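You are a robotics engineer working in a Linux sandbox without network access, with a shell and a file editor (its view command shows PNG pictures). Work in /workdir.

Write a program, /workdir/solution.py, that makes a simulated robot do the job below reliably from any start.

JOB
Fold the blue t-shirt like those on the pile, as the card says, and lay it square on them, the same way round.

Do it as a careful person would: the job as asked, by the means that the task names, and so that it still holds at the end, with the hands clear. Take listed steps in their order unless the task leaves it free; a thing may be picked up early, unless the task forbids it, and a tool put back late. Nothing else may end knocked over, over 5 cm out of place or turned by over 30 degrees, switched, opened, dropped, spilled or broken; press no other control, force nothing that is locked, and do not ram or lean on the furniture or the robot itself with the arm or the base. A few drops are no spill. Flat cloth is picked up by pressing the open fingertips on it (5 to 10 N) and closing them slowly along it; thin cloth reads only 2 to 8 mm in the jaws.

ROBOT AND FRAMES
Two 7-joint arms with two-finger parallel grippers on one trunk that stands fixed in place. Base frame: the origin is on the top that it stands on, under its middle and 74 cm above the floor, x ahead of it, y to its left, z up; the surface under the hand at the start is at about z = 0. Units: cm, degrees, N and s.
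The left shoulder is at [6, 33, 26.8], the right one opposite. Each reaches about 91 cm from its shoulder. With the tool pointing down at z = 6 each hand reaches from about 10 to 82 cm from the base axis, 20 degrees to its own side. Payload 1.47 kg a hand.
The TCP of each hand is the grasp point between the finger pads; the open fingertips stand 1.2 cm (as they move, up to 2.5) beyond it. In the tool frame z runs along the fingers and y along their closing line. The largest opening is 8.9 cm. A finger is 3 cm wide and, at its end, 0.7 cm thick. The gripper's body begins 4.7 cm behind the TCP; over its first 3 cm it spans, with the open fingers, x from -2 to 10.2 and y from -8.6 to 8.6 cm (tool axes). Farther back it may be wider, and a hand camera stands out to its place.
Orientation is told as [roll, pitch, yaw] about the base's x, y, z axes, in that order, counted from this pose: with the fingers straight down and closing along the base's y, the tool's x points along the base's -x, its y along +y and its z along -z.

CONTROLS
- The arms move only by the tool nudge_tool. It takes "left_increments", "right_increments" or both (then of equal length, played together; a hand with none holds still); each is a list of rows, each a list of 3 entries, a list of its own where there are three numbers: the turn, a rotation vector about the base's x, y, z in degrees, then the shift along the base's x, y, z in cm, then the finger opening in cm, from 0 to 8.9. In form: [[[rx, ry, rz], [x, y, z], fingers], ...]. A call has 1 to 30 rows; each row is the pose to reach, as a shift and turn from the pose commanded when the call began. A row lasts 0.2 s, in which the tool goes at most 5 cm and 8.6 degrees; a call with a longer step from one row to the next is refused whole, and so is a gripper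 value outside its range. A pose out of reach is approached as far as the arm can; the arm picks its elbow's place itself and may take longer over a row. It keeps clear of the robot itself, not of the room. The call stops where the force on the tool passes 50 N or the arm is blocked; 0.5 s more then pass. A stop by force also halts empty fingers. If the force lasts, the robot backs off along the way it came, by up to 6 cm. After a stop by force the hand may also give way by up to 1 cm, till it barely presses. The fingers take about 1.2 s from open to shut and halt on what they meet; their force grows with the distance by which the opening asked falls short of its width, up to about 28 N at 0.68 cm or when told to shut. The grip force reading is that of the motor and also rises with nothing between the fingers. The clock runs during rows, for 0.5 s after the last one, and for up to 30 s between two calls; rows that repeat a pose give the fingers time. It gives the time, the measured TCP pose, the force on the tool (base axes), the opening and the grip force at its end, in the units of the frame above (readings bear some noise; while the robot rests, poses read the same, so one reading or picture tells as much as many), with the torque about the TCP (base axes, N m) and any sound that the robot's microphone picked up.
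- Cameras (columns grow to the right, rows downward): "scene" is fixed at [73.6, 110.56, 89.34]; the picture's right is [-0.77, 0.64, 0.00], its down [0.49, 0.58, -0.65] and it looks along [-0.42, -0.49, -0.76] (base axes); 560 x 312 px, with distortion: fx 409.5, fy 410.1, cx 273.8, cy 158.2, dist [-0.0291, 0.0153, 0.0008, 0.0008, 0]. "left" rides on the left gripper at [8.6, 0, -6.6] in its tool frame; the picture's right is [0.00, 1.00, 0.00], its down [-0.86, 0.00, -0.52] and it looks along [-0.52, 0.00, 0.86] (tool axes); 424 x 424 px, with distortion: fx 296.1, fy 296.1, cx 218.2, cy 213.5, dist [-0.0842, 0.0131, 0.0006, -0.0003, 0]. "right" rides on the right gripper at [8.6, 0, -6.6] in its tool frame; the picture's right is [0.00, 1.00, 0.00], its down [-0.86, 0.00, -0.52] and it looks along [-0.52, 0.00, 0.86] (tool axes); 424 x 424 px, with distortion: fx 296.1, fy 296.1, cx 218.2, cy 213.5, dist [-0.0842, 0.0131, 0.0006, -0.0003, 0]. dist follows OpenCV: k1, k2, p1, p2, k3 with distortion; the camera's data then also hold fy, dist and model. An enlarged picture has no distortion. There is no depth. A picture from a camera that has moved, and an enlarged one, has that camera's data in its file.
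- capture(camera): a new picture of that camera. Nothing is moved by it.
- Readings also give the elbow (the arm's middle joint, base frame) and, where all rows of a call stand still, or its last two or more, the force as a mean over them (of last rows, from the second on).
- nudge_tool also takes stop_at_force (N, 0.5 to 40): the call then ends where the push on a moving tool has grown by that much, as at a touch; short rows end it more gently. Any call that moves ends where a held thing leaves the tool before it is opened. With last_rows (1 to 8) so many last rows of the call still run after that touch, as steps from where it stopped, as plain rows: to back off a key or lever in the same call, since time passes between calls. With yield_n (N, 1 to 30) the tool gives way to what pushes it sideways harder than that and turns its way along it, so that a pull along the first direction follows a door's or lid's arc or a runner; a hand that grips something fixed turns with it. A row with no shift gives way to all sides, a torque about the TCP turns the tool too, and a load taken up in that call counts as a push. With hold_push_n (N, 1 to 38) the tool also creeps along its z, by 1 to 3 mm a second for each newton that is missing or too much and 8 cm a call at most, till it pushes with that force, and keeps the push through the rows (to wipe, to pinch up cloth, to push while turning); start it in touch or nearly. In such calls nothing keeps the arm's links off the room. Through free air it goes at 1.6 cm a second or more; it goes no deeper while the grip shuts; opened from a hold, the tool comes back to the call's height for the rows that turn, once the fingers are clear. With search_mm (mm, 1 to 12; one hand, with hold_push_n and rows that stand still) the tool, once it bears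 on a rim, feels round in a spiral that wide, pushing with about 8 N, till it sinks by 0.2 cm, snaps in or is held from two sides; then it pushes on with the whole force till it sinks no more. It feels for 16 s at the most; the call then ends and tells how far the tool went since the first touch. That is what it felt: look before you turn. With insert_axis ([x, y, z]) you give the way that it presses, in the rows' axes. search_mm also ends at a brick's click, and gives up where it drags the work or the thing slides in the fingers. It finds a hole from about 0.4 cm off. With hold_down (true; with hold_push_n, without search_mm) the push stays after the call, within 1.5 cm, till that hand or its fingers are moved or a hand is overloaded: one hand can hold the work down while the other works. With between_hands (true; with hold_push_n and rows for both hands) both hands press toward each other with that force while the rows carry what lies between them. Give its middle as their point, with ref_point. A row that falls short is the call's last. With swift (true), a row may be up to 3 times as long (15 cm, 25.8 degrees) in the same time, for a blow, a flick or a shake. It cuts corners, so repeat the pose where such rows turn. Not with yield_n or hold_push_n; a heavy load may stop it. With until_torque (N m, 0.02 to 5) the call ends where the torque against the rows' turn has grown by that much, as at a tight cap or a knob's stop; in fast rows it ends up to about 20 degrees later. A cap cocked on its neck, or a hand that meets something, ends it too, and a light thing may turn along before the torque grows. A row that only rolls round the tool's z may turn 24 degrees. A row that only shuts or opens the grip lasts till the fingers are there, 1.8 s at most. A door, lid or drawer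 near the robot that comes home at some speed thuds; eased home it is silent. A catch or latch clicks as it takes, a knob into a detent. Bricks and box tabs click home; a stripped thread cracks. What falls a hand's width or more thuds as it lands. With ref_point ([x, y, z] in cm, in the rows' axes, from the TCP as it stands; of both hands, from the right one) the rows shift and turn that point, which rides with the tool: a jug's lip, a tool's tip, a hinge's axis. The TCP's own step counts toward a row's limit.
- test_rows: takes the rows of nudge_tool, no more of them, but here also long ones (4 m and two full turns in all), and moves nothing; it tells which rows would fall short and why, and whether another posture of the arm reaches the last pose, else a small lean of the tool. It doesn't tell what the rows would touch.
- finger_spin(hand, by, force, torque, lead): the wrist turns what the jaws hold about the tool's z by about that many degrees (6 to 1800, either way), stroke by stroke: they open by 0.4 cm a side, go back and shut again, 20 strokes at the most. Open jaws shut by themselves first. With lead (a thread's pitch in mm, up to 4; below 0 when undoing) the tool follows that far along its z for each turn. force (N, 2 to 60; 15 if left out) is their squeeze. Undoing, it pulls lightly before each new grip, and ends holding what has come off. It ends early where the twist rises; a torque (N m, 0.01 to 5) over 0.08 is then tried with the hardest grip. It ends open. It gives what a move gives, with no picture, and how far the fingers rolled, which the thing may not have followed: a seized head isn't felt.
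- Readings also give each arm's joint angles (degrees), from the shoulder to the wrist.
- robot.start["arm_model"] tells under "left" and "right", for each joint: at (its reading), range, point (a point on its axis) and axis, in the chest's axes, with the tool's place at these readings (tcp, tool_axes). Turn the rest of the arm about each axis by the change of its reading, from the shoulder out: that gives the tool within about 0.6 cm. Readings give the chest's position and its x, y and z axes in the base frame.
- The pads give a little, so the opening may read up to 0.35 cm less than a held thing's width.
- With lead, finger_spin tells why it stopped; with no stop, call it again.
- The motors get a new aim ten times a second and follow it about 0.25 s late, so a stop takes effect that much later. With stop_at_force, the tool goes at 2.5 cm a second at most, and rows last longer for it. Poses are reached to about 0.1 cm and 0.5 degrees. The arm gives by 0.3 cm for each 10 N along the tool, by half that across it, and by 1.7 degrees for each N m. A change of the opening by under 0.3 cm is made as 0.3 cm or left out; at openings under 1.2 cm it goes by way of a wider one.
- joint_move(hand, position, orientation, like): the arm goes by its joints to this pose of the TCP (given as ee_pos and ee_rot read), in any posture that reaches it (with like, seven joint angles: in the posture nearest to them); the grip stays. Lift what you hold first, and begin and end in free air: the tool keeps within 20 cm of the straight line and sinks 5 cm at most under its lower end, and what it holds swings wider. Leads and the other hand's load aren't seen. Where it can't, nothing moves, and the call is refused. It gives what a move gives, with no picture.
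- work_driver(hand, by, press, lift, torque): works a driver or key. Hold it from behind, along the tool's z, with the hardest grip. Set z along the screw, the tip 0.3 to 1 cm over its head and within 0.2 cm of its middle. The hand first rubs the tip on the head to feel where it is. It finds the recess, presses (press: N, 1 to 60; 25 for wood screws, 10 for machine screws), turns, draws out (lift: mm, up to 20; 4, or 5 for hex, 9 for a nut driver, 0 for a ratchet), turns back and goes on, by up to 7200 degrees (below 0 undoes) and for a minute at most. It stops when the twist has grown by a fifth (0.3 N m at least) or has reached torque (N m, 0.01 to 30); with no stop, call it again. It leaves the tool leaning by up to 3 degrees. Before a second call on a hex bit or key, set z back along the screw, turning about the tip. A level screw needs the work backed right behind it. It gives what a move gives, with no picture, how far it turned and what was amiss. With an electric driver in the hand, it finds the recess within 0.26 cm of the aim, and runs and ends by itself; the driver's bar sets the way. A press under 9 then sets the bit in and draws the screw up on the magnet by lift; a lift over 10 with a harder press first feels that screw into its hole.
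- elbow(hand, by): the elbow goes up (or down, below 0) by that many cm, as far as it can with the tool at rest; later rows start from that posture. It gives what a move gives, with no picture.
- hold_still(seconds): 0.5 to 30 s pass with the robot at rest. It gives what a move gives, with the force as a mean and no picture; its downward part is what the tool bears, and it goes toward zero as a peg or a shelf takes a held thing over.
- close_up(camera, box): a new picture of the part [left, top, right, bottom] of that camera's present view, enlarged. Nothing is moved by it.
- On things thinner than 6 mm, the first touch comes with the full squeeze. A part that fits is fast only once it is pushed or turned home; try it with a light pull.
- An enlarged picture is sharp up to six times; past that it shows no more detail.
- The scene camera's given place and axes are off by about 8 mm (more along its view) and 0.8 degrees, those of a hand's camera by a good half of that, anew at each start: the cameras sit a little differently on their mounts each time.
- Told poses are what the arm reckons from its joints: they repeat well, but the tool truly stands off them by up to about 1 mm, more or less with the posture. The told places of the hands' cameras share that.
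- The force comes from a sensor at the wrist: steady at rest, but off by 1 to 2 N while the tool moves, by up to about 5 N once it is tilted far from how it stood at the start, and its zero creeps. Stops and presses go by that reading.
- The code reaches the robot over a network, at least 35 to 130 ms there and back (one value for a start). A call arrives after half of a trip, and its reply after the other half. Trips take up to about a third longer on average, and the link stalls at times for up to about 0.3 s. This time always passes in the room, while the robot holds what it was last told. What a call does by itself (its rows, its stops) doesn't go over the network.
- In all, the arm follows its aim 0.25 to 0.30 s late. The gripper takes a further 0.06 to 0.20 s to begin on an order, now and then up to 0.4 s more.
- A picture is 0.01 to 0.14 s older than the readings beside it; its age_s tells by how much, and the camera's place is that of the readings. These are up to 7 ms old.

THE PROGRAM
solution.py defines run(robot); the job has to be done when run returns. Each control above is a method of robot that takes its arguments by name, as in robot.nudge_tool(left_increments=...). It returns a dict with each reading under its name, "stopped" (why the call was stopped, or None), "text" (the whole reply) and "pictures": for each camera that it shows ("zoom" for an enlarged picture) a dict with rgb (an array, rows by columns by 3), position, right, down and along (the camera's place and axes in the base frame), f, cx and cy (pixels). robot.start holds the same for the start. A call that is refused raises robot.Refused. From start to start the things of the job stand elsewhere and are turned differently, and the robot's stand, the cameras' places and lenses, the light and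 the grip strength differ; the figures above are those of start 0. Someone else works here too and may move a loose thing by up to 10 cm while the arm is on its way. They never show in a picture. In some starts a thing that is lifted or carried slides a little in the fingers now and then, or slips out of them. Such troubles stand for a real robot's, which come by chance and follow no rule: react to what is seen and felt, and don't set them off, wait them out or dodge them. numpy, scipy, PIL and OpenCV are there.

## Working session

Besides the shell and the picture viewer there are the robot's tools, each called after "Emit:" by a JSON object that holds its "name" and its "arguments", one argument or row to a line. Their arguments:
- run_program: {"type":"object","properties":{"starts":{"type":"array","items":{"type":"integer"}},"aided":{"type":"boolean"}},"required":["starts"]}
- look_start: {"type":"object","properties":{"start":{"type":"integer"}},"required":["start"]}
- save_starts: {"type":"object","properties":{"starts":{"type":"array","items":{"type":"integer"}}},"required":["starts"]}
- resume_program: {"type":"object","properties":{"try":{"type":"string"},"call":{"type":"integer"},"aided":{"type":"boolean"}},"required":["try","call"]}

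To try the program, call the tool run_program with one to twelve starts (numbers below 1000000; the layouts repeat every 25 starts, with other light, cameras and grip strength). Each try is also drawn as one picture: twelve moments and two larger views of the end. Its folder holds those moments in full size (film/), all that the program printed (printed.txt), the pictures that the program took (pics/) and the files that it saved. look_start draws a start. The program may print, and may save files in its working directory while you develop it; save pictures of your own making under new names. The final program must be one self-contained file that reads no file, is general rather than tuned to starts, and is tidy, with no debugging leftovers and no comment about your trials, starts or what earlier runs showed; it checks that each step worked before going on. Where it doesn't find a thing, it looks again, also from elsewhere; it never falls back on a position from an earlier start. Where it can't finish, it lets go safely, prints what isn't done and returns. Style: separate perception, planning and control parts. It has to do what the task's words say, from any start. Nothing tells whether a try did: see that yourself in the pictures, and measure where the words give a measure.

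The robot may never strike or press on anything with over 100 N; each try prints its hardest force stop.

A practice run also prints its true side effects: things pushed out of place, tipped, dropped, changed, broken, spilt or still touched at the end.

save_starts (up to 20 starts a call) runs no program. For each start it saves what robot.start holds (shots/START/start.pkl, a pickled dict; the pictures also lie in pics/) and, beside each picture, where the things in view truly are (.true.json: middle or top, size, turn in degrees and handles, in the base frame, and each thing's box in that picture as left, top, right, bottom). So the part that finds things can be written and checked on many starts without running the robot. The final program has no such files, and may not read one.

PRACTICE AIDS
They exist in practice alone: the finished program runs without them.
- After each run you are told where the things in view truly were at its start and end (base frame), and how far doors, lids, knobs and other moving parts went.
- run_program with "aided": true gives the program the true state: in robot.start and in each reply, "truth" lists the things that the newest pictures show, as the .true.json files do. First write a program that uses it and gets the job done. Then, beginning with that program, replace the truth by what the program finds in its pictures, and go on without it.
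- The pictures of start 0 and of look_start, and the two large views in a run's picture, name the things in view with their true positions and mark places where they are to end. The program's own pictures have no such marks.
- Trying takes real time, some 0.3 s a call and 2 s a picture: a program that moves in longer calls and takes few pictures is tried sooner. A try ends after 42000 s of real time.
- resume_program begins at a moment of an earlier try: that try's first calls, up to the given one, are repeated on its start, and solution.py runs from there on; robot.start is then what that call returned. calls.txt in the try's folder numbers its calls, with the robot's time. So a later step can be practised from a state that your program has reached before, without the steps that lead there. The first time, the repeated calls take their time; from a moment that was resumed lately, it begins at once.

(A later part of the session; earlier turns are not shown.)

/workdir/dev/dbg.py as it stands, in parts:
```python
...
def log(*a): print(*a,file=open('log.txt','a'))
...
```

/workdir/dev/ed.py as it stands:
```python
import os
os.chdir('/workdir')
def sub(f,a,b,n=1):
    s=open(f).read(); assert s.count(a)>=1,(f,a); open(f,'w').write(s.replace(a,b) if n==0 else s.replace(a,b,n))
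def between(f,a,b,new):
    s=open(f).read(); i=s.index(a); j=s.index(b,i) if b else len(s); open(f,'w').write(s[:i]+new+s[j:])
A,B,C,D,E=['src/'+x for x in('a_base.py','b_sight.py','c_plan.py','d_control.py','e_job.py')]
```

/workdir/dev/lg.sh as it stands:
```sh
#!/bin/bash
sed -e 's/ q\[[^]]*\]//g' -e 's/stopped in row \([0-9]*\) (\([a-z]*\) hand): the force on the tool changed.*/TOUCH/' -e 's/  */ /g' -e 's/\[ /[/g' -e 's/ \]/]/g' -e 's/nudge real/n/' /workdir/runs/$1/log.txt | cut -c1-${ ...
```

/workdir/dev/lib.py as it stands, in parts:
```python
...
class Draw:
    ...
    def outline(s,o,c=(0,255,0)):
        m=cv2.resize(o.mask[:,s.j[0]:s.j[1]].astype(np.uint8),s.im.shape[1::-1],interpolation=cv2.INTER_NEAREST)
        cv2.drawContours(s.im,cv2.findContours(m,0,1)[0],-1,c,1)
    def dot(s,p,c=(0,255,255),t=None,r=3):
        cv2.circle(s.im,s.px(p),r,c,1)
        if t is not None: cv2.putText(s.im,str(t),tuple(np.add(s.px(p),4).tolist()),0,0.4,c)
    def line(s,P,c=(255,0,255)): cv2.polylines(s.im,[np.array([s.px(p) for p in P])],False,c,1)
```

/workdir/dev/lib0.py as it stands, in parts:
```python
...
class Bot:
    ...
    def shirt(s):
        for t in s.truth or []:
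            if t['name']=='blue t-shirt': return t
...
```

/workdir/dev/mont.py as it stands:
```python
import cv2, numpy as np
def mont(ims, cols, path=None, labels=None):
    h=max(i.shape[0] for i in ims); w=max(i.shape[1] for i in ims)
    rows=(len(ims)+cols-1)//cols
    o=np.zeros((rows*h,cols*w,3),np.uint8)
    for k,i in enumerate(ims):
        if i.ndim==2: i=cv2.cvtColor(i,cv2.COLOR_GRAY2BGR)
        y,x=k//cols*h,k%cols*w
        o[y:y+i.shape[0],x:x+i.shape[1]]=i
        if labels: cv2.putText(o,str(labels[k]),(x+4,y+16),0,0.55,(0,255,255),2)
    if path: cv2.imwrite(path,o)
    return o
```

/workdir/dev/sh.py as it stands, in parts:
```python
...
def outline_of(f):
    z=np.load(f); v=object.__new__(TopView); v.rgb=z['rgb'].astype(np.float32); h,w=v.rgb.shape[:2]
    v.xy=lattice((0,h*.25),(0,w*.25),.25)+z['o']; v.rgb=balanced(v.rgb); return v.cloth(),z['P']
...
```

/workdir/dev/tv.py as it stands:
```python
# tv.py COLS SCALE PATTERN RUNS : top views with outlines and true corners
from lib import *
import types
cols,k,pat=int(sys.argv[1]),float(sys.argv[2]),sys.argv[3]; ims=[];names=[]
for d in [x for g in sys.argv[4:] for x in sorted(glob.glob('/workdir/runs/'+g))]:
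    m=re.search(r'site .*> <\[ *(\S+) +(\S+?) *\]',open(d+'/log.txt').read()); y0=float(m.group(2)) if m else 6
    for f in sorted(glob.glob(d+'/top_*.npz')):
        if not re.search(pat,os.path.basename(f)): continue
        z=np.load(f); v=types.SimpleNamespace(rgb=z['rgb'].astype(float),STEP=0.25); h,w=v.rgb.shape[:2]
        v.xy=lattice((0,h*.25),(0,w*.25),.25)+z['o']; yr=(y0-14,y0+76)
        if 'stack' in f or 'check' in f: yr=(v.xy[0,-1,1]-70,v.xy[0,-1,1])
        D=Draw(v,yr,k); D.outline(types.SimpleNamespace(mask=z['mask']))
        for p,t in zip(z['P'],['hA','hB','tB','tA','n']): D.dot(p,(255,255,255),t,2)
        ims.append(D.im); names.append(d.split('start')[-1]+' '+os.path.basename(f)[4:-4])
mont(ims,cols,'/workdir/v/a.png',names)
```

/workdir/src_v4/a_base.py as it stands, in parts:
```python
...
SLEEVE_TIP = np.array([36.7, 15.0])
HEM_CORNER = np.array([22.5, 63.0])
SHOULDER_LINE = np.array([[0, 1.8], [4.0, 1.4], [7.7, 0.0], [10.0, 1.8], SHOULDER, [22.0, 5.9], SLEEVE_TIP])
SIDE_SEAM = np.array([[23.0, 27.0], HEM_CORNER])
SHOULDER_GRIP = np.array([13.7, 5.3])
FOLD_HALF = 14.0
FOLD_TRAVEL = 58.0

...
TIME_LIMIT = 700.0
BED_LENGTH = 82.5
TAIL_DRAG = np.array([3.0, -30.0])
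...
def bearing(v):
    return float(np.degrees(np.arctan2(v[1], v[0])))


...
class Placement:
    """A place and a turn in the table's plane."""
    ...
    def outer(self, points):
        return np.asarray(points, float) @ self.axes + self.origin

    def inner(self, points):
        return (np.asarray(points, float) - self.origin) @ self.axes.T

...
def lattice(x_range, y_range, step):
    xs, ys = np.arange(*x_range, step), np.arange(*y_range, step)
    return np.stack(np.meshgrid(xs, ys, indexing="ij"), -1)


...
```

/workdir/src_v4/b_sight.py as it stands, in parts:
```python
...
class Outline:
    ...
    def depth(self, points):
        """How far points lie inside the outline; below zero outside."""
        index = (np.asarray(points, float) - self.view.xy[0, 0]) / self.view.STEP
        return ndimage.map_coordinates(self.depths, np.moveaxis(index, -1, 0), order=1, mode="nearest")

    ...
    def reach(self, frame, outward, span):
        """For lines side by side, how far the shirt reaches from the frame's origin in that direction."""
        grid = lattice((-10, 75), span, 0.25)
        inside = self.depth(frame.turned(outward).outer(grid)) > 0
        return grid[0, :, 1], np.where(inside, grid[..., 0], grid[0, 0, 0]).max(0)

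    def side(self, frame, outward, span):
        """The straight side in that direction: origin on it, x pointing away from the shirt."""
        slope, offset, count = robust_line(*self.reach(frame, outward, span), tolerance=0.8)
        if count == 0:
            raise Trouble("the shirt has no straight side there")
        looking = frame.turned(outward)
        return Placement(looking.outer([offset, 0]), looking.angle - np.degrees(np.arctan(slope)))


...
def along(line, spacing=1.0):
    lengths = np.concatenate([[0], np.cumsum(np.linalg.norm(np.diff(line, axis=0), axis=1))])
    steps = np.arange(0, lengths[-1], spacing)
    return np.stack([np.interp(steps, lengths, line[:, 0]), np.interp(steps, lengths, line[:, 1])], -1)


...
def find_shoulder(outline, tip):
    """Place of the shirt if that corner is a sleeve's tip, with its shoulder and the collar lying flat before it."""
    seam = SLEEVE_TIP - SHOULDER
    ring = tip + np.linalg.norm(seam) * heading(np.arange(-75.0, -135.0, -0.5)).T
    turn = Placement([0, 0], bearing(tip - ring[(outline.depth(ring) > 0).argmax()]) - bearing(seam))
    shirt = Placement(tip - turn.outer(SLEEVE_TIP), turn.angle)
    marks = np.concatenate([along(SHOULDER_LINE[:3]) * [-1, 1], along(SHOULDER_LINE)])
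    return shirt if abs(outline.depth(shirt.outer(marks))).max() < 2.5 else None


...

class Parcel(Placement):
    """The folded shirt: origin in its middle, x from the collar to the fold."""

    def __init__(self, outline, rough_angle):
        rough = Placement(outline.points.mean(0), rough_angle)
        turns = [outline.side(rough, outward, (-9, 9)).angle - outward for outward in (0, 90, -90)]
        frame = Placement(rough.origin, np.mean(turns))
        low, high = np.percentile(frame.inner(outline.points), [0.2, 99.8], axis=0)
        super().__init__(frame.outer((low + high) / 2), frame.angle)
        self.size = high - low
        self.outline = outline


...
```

View /workdir/v/a.png

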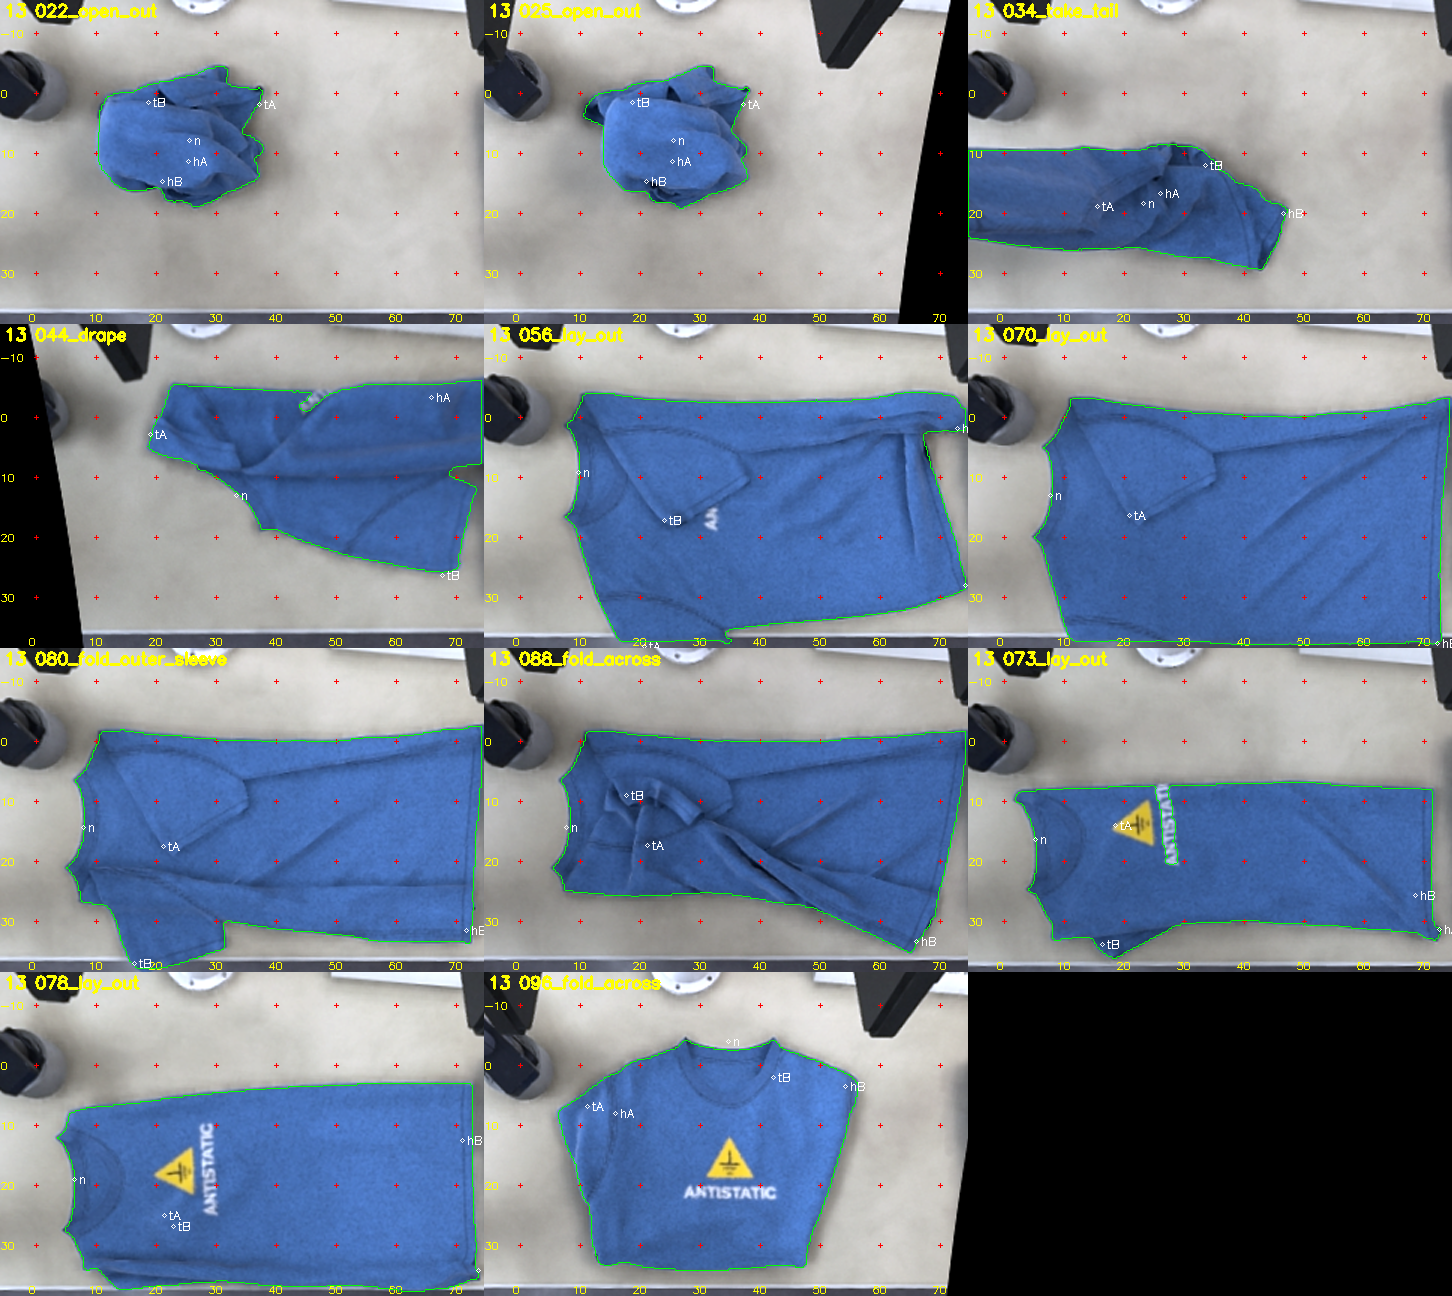

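```bash
cd /workdir && cat dev/lib.py dev/sh.py dev/pv.py && dev/lg.sh 020_start13 170 | sed -n '1,200p' | grep -v '^#.* n ' | head -90
```

```text
import glob,pickle,sys,json,re,os
for _f in sorted(glob.glob('/workdir/src/[a-e]_*.py')): exec(compile(open(_f).read(),_f,'exec'))
from mont import mont
np.set_printoptions(precision=1,suppress=True,linewidth=200)
def load(f):
    p=object.__new__(Picture); p.__dict__.update(pickle.load(open(f,'rb'))); return p
def bgr(p): return np.ascontiguousarray(p.rgb[...,::-1])
def shoulders(ang): return {'left':spin(-ang).apply([6,33,26.8]),'right':spin(-ang).apply([6,-33,26.8])}
def loadpng(f,ang=0):
    d=json.load(open(f[:-4]+'.json')); d['rgb']=cv2.imread(f)[...,::-1]; return Picture(d,spin(-ang))
class Draw:
    def __init__(s,view,yr,k=1.25,gain=1.4):
        j0,j1=[int((y-view.xy[0,0,1])/view.STEP) for y in yr]; j0=max(j0,0); s.j=(j0,j1); s.k=k; s.view=view
        s.o=view.xy[0,j0]; s.im=cv2.resize(np.clip(view.rgb[:,j0:j1,::-1]*gain,0,255).astype(np.uint8),None,fx=k,fy=k,interpolation=cv2.INTER_CUBIC)
        for x in range(-20,70,10):
            for y in range(-60,120,10): cv2.drawMarker(s.im,s.px([x,y]),(0,0,255),0,4); cv2.putText(s.im,str(y),(s.px([x,y])[0]-8,s.im.shape[0]-3),0,0.35,(0,255,255))
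            cv2.putText(s.im,str(x),(0,s.px([x,0])[1]+4),0,0.35,(0,255,255))
    def px(s,p): q=(np.asarray(p)[:2]-s.o)/s.view.STEP*s.k; return int(round(q[1])),int(round(q[0]))
    def outline(s,o,c=(0,255,0)):
        m=cv2.resize(o.mask[:,s.j[0]:s.j[1]].astype(np.uint8),s.im.shape[1::-1],interpolation=cv2.INTER_NEAREST)
        cv2.drawContours(s.im,cv2.findContours(m,0,1)[0],-1,c,1)
    def dot(s,p,c=(0,255,255),t=None,r=3):
        cv2.circle(s.im,s.px(p),r,c,1)
        if t is not None: cv2.putText(s.im,str(t),tuple(np.add(s.px(p),4).tolist()),0,0.4,c)
    def line(s,P,c=(255,0,255)): cv2.polylines(s.im,[np.array([s.px(p) for p in P])],False,c,1)
from lib import *
import types
def outline_of(f):
    z=np.load(f); v=object.__new__(TopView); v.rgb=z['rgb'].astype(np.float32); h,w=v.rgb.shape[:2]
    v.xy=lattice((0,h*.25),(0,w*.25),.25)+z['o']; v.rgb=balanced(v.rgb); return v.cloth(),z['P']
if __name__=='__main__':
  ims=[];names=[]
  for f in [x for g in sys.argv[1:] for x in sorted(glob.glob('/workdir/runs/'+g+'/top_*drape.npz'))]:
    o,P=outline_of(f); c=max(o.corners(),key=lambda c:c.origin[0]-0.1*c.width); tip=c.origin
    seam = SLEEVE_TIP - SHOULDER
    ring = tip + np.linalg.norm(seam) * heading(np.arange(-75.0, -135.0, -0.5)).T
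    turn = Placement([0, 0], bearing(tip - ring[(o.depth(ring) > 0).argmax()]) - bearing(seam))
    s = Placement(tip - turn.outer(SLEEVE_TIP), turn.angle)
    marks = np.concatenate([along(SHOULDER_LINE[:2])[::-1] * [-1, 1], along(SHOULDER_LINE)])
    d=o.depth(s.outer(marks)); print(f[14:],round(s.angle),round(c.width),d.min().round(1),d.max().round(1),'neck',s.inner(P[4,:2]),'tB',s.inner(P[2,:2]),bool(find_shoulder(o,tip)),bool(find_hem(o,o.view.xy[-1,0,0]-24)))
    if not find_hem(o,o.view.xy[-1,0,0]-24):
        y=o.view.xy[0,0,1]; D=Draw(o.view,(y+21,y+111),1.5); D.outline(o); D.line(s.outer(marks)); D.dot(s.outer(SHOULDER_GRIP)); ims.append(D.im); names.append(f[14:-4])
  mont(ims,3,'/workdir/v/a.png',names)
# pv.py RUN COLS [camera] : the run's pictures, with v/a.png in front
import sys,glob,cv2
from mont import mont
fs=sorted(glob.glob(f'/workdir/runs/{sys.argv[1]}/pics/*_{sys.argv[3] if len(sys.argv)>3 else "scene"}.png'))[1:]
if len(sys.argv)>4: fs=fs[-int(sys.argv[4]):]
mont([cv2.convertScaleAbs(cv2.imread(f),alpha=1.3) for f in fs],int(sys.argv[2]),'/workdir/v/b.png',[f.split('/')[-1] for f in fs])
Sun Jan 3 20:34:06 2027
>> survey ()
#1 joint real 2 t=3.6 | r [36. -40. 35.] F[0. -0.1 0.] o8.88 
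#2 joint real 2 t=7.3 | l [37. 40. 57.9] F[-0.6 0.4 0.5] o8.88 
#3 pic left TRUTH [26. 9.7 0.2] [25.2 4.4 0.2] [14.4 12.1 0.1] [27.7 24.9 0.1] [23.7 12.4 0.9] open 0.13 top 11.4 
 = find_pile <[55.9 38.] -39.8 >
#5 pic left TRUTH [26. 9.7 0.2] [25.2 4.4 0.2] [14.4 12.1 0.1] [27.7 24.9 0.1] [23.7 12.4 0.9] open 0.13 top 11.4 
 = find_pile <[55.3 38.6] -39.8 >
#7 pic left TRUTH [26. 9.7 0.2] [25.2 4.4 0.2] [14.4 12.1 0.1] [27.7 24.9 0.1] [23.7 12.4 0.9] open 0.13 top 11.4 
 = find_pile <[55.7 37.3] -39.7 >
#8 pic left TRUTH [26. 9.7 0.2] [25.2 4.4 0.2] [14.4 12.1 0.1] [27.7 24.9 0.1] [23.7 12.4 0.9] open 0.13 top 11.4 
 = find_pile <[55.2 37.9] -39.8 >
 = find_edge <[74.2 22.] -45.3 >
 = free_run 29.0
site 36.47443745927089 <[11.9 65.9] 5.5 > <[12.5 8.] 0.0 >
end 94.86947110779376 park <[12.6 91.9] 0.0 > clear [16.5 45.] load <[11.9 65.9] 5.5 > stand <[14.5 30.9] 0.0 > bias {'left': array([0.8, -0.])}
>> slide_pile (<[12.6 91.9] 0.0 >)
#10 joint real 1 t=17.4 | r [58.7 -15. 35.] F[0.4 0. 0.3] o8.88 
#11 pic left TRUTH [11.4 25.3 0.2] [14.6 21. 0.2] [1.5 18.7 0.1] [1.8 37.2 0.1] [7.8 25.6 0.9] open 0.13 top 11.4 
 = find_pile <[11.9 65.8] 5.5 >
>> slide (left <[11.9 65.8] 5.5 > <[12.6 91.9] 0.0 > (-0.5 -3) 95.5)
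#17 joint real 1 t=37.0 | l [12.7 91.8 50.1] F[-1. -0.3 0.] o8.88 
#18 pic left TRUTH [11.4 25.3 0.2] [14.6 21. 0.2] [1.5 18.7 0.1] [1.8 37.2 0.1] [7.8 25.6 0.9] open 0.13 top 11.4 
#20 pic left TRUTH [11.4 25.3 0.2] [14.6 21. 0.2] [1.5 18.7 0.1] [1.8 37.2 0.1] [7.8 25.6 0.9] open 0.13 top 11.4 
 = find_pile <[12.3 90.7] 2.5 >
>> open_out ()
#22 pic left TRUTH [11.4 25.3 0.2] [14.6 21. 0.2] [1.5 18.7 0.1] [1.8 37.2 0.1] [7.8 25.6 0.9] open 0.13 top 11.4 
#24 joint real 2 t=47.0 | l [14.4 24. 44.1] F[-0.4 -0.1 0.4] o8.88 
#25 pic left TRUTH [11.4 25.3 0.2] [14.6 21. 0.2] [1.5 18.7 0.1] [1.8 37.2 0.1] [7.8 25.6 0.9] open 0.13 top 11.4 
 = loose_end <[-0.8 38.] 120.6 83>
>> take_end (<[-0.8 38.] 120.6 83>)
>> pinch (r:Aim([0.2 36.4 0.] y31))
>> take_by_side ()
>> take_tail ()
#33 joint real 62 t=74.6 | l [15.5 48. 56.] F[0.1 0.1 0.4] o8.88 
#34 pic left TRUTH [16.7 26. 2.4] [19.9 46.4 0.2] [12. 33.6 0.1] [18.8 15.4 46.8] [18.3 23.2 9.8] open 0.15 top 48.8 
 = tail_end <[19.2 47.] 114.0 107>
>> pinch (l:Aim([20. 45.3 0.] y24))
>> spread ()
 = spread 75.4
>> drape (75.4)
#43 joint real 95 t=107.7 | r [15.5 30. 52.] F[0.4 0.1 0.1] o8.88 
#44 pic right TRUTH [-3.3 65.9 0.1] [2.3 89.8 8.8] [26.4 67.7 0.6] [2.8 19. 1.3] [13. 33.4 0.2] open 0.42 top 10.8 PILE [12.4 90.6] 3.3
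 = find_shoulder <[14.5 31.6] 52.1 >
>> pinch (r:Aim([18.8 45.6 0.] y142))
>> spread ()
 = spread 62.6
 = take_by_side 62.6
>> lay_out (57.5 5.0)
#52 pic scene TRUTH [27.9 74.3 1.3] [-1.5 70.4 8.5] [17.1 24. 1.3] [38.5 20.6 -8.4] [9.1 9.6 0.2] open 0.63 top 10.4 PILE [12.4 90.6] 3.3
#55 joint real 1 t=143.3 | r [58.6 -14.9 35.] F[0.1 0. 0.2] o8.88 
#56 pic left TRUTH [27.9 74.2 1.3] [1.8 72.8 1.] [17.2 24.1 1.4] [38.1 20.6 -8.4] [9.1 9.6 0.2] open 0.67 top 4.4 
 = fit_open_shirt (<[12.5 8.] 0.0 > 2.5)
 = lay_out ( <[12.5 8.] 0.0 >)
>> turn_over ( <[12.5 8.] 0.0 >)
>> pinch (l:Aim([26.2 72. 0.] y90) r:Aim([26.2 13.4 0.] y90))
#61 pic scene TRUTH [26.7 74.5 0.3] [1.5 73.2 1.] [18. 24.3 1.4] [38.9 20.1 -7.1] [10.8 9.1 0.2] open 0.67 top 3.8 PILE [12.4 90.6] 3.3
#63 pic scene TRUTH [22.2 74.4 44.1] [21.2 72.3 0.7] [13.5 23.5 0.1] [26.1 20.4 25.8] [22.4 8.3 28.2] open 0.15 top 45.3 
>> lay_out (59.3 0.0)
#66 pic scene TRUTH [-1.3 74.9 1.6] [37.8 72.2 -3.3] [39.2 18. -12.] [16.1 20.7 0.5] [12.8 7.7 0.2] open 0.74 top 3.3 PILE [12.4 90.6] 3.3
#69 joint real 1 t=178.2 | r [58.7 -14.9 34.9] F[-0.1 -0.2 0.1] o8.88 
#70 pic left TRUTH [-1.3 74.9 0.9] [37.7 72.1 -3.3] [39.2 18. -12.1] [16.3 20.9 0.5] [13. 7.7 0.2] open 0.74 top 2.3 
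 = fit_open_shirt (<[17.5 7.5] -0.0 > 2.9)
 = lay_out ( <[17.5 7.5] -0.0 >)
 = turn_over ( <[17.5 7.5] -0.0 >)
>> fold_outer_side ()
 = fit_strip <[12.5 5.8] -1.0 >
>> pinch (l:Aim([33.7 71. 0.] y89) r:Aim([33.7 17.4 0.] y89))
#75 pic scene TRUTH [-0.6 75. 1.] [37.4 72.5 -2.4] [39.5 17.8 -10.4] [17.5 21.1 0.5] [14.5 7.9 0.2] open 0.73 top 2.3 PILE [12.4 90.6] 3.3
#77 pic scene TRUTH [-0.6 75. 1.1] [31.3 71.7 2.8] [36.8 16.5 0.8] [17.4 21.2 0.5] [14.3 7.8 0.2] open 0.64 top 4.3 PILE [12.4 90.6] 3.3
>> fold_outer_sleeve ()
#80 pic left TRUTH [-0.6 75. 1.1] [31.4 71.7 2.8] [37. 16.4 0.8] [17.4 21.2 0.5] [14.3 7.8 0.2] open 0.64 top 2.9 
 = fit_strip <[13.3 5.8] -0.3 >
>> pinch (r:Aim([33.7 20.4 0.] y90))
>> fold_across ()
#87 joint real 1 t=221.8 | r [58.7 -14.9 35.] F[0.3 0.1 0.2] o8.88 
#88 pic left TRUTH [0.3 75. 1.1] [33.2 66. 1.4] [9. 17.7 3.4] [17.3 21.1 0.5] [14.2 7.7 0.2] open 0.54 top 3.9 
 = fit_strip <[13.4 6.2] -0.4 >
!! fold_across Trouble('the sides are not folded in evenly')
Traceback (most recent call last):
 File "solution.py", line 1214, in run
 j.fold_outer_side(j.open_out()); j.fold_outer_sleeve(); j.fold_across(); parcel=j.turn_round()
 ~~~~~~~~~~~~~^^
 File "solution.py", line 1176, in g
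 try: r=f(*a,**k)
 ~^^^^^^^^
 File "solution.py", line 1048, in fold_across
 raise Trouble("the sides are not folded in evenly")
<run_path>.Trouble: the sides are not folded in evenly
```

```bash
cd /workdir
python dev/tv.py 4 1.0 'drape' '020_*' && python -c "
from PIL import Image; print(Image.open('v/a.png').size)"
```

```text
(1324, 651)
```

View /workdir/v/a.png

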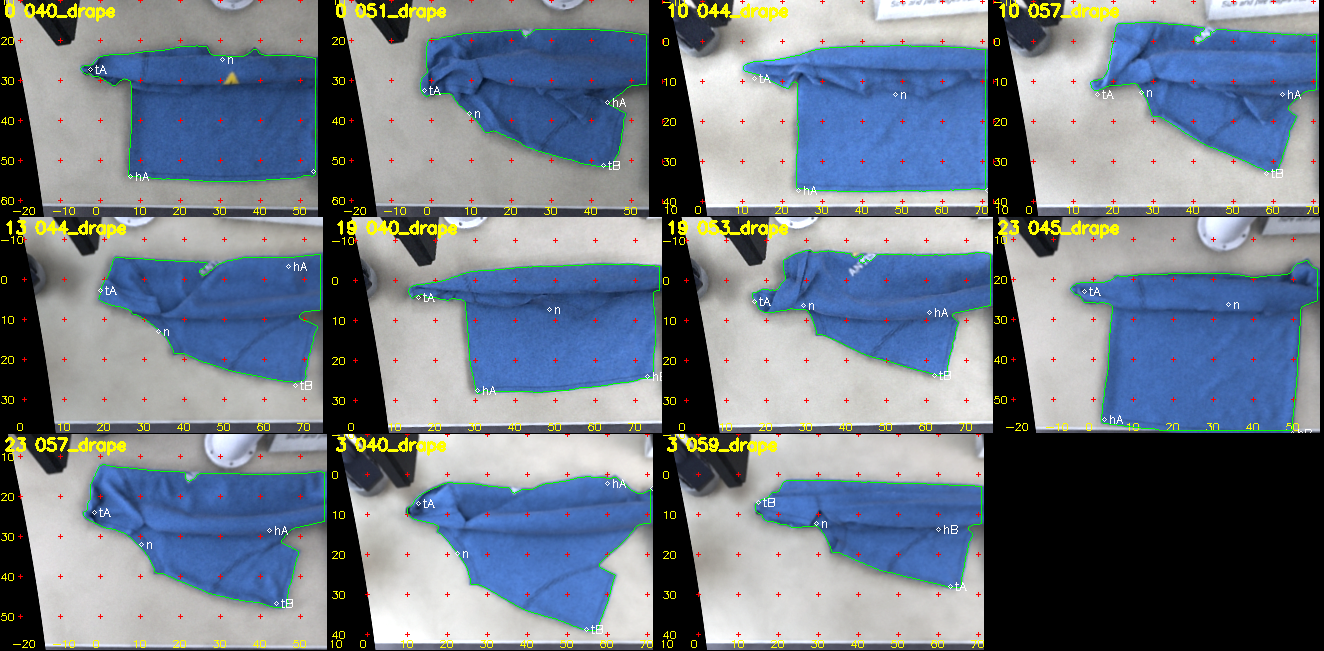

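```bash
cd /workdir/dev && cat > /tmp/e1.py <<'EOF'
from ed import *
sub(A,"HEM_CORNER = np.array([22.5, 63.0])","HEM_CORNER = np.array([23.4, 66.7])")
sub(A,"SIDE_SEAM = np.array([[23.0, 27.0], HEM_CORNER])\n","")
sub(A,"FOLD_HALF = 14.0\nFOLD_TRAVEL = 58.0","FOLD_HALF = 14.4\nFOLD_GRIP = 15.0\nFOLD_TRAVEL = 58.0")
sub(A,"BED_LENGTH = 82.5","BED_LENGTH = 86.0")
between(B,"    marks = np.concatenate([along(SHOULDER_LINE[:3]) * [-1, 1], along(SHOULDER_LINE)])","class Parcel",'''    return shirt if abs(outline.depth(shirt.outer(along(SHOULDER_LINE[1:])))).max() < 2.5 else None


def find_collar(outline, guess, widths):
    """Place of the shirt by its collar and shoulders, which show that far to either side, and the worst miss."""
    marks = np.concatenate([along(SHOULDER_LINE)[:0:-1] * [-1, 1], along(SHOULDER_LINE)])
    marks = marks[(marks[:, 0] > widths[0]) & (marks[:, 0] < widths[1])]

    def best_at(angle, origins):
        misses = abs(outline.depth(origins[:, None] + Placement([0, 0], angle).outer(marks)))
        costs = np.minimum(misses, 1.5).mean(1)
        return costs.min(), Placement(origins[costs.argmin()], angle), misses[costs.argmin()].max()

    for reach, turn in ((10.0, 16.0), (1.0, 2.0)):
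        origins = guess.origin + lattice((-reach, reach), (-reach, reach), reach / 16).reshape(-1, 2)
        _, guess, miss = min((best_at(guess.angle + offset, origins) for offset in np.linspace(-turn, turn, 17)),
                             key=lambda found: found[0])
    return guess, float(miss)


class OpenShirt(Placement):
    """The shirt with its inner side folded in: origin in the middle of the collar, y toward the middle of the hem."""

    def __init__(self, outline, bed):
        self.outline = outline
        self.collar, self.miss = find_collar(outline, bed, (-11, 18))
        self.hem = outline.side(bed, 90, (-16, 4))
        self.corner = outline.points[bed.inner(outline.points) @ [1, 1] > bed.inner(outline.points).sum(1).max() - 0.5].mean(0)
        super().__init__(self.collar.origin, bearing(self.corner - self.collar.origin) - bearing(HEM_CORNER))

    def inner_fold(self, down):
        """Where the folded side lies, that far down from the collar."""
        return -self.outline.extent(self, 180, -down)


''')
sub(B,"    def side(self, frame, outward, span):",'''    def extent(self, frame, outward, line):
        return float(np.median(self.reach(frame, outward, (line - 1, line + 1))[1]))

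    def side(self, frame, outward, span):''')
sub(B,"        grid = lattice((-10, 75), span, 0.25)","        grid = lattice((-10, 80), span, 0.25)")
EOF
PYTHONPATH=. python /tmp/e1.py; cd /workdir/dev; cat > t3.py <<'EOF'
from sh import *
import time
ims=[];names=[]
for f in [x for g in sys.argv[1:] for x in sorted(glob.glob('/workdir/runs/'+g+'.npz'))]:
    o,P=outline_of(f); log=open(os.path.dirname(f)+'/log.txt').read(); m=re.search(r'site .*> <\[ *(\S+) +(\S+?) *\]',log); bed=Placement([float(m.group(1)),float(m.group(2))],0)
    t=time.time()
    try: s=OpenShirt(o,bed)
    except Trouble as e: print(f,e); continue
    print(f[14:],s.collar.origin,round(s.collar.angle,1),round(s.miss,1),round(s.angle,1),'corner',s.inner(s.corner),'neck',s.collar.inner(P[4,:2]),[s.inner_fold(v) for v in(8,22,36,50,63)],round(time.time()-t,2))
    y=bed.origin[1]; D=Draw(o.view,(y-14,y+76),1.5); D.outline(o); D.line(s.collar.outer(np.concatenate([SHOULDER_LINE[3::-1]*[-1,1],SHOULDER_LINE]))); D.dot(s.corner); ims.append(D.im); names.append(f[14:-4])
mont(ims,3,'/workdir/v/a.png',names)
EOF
python t3.py '020_*/top*lay_out' '020_*/top*outer*'; python sh.py '020_*' | cut -c1-150;  python t3.py '020_*/top*lay_out' '020_*/top*outer*' >/dev/null
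```

```text
/workdir/runs/020_start0/top_062_lay_out.npz the shirt has no straight side there
020_start13/top_056_lay_out.npz [9.  7.9] -2.2 0.9 2.9 corner [22.8 64.9] neck [0.  1.7] [-12.75, -10.75, -9.75, -9.5, -9.875] 0.04
020_start13/top_070_lay_out.npz [12.5  6. ] -6.5 0.5 -1.1 corner [23.4 66.8] neck [0.3 1.8] [-16.0, -14.25, -13.5, -14.25, -16.0] 0.04
/workdir/runs/020_start23/top_068_lay_out.npz the shirt has no straight side there
020_start13/top_080_fold_outer_sleeve.npz [13.8  5.9] -4.5 4.4 2.9 corner [22.8 65. ] neck [0.4 1.9] [-15.25, -13.25, -12.0, -12.0, -12.625] 0.04
020_start0/top_040_drape.npz 78 101 -42.9 -0.9 neck [53.5 48.5] tB [83.7 51.9] False True
020_start0/top_051_drape.npz 47 121 -0.1 1.5 neck [1.6 0.5] tB [35.  13.9] True False
020_start10/top_044_drape.npz 64 93 -1.3 5.9 neck [ 6.  26.4] tB [33.3 46.6] False True
020_start10/top_057_drape.npz 40 119 -1.0 1.2 neck [-0.1  1.5] tB [35.5 12.4] True False
020_start13/top_044_drape.npz 52 114 -1.1 1.0 neck [0.3 2.1] tB [35.6 12.7] True False
020_start19/top_040_drape.npz 78 100 -38.7 -0.8 neck [49.8 39.4] tB [81.3 53.2] False True
020_start19/top_053_drape.npz 46 105 -0.7 2.2 neck [-0.9  2.6] tB [34.8 13. ] True False
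020_start23/top_045_drape.npz 63 104 -0.5 5.3 neck [ 8.2 35.8] tB [27.8 52.5] False True
020_start23/top_057_drape.npz 50 108 -1.5 0.9 neck [-1.   3.4] tB [34.4 13.9] True False
020_start3/top_040_drape.npz 43 114 -1.7 0.8 neck [-1.1  2.8] tB [34.9 13.3] True False
020_start3/top_059_drape.npz 48 107 -0.8 2.0 neck [-0.7  3. ] tB [-14.9  -2.7] True False
```

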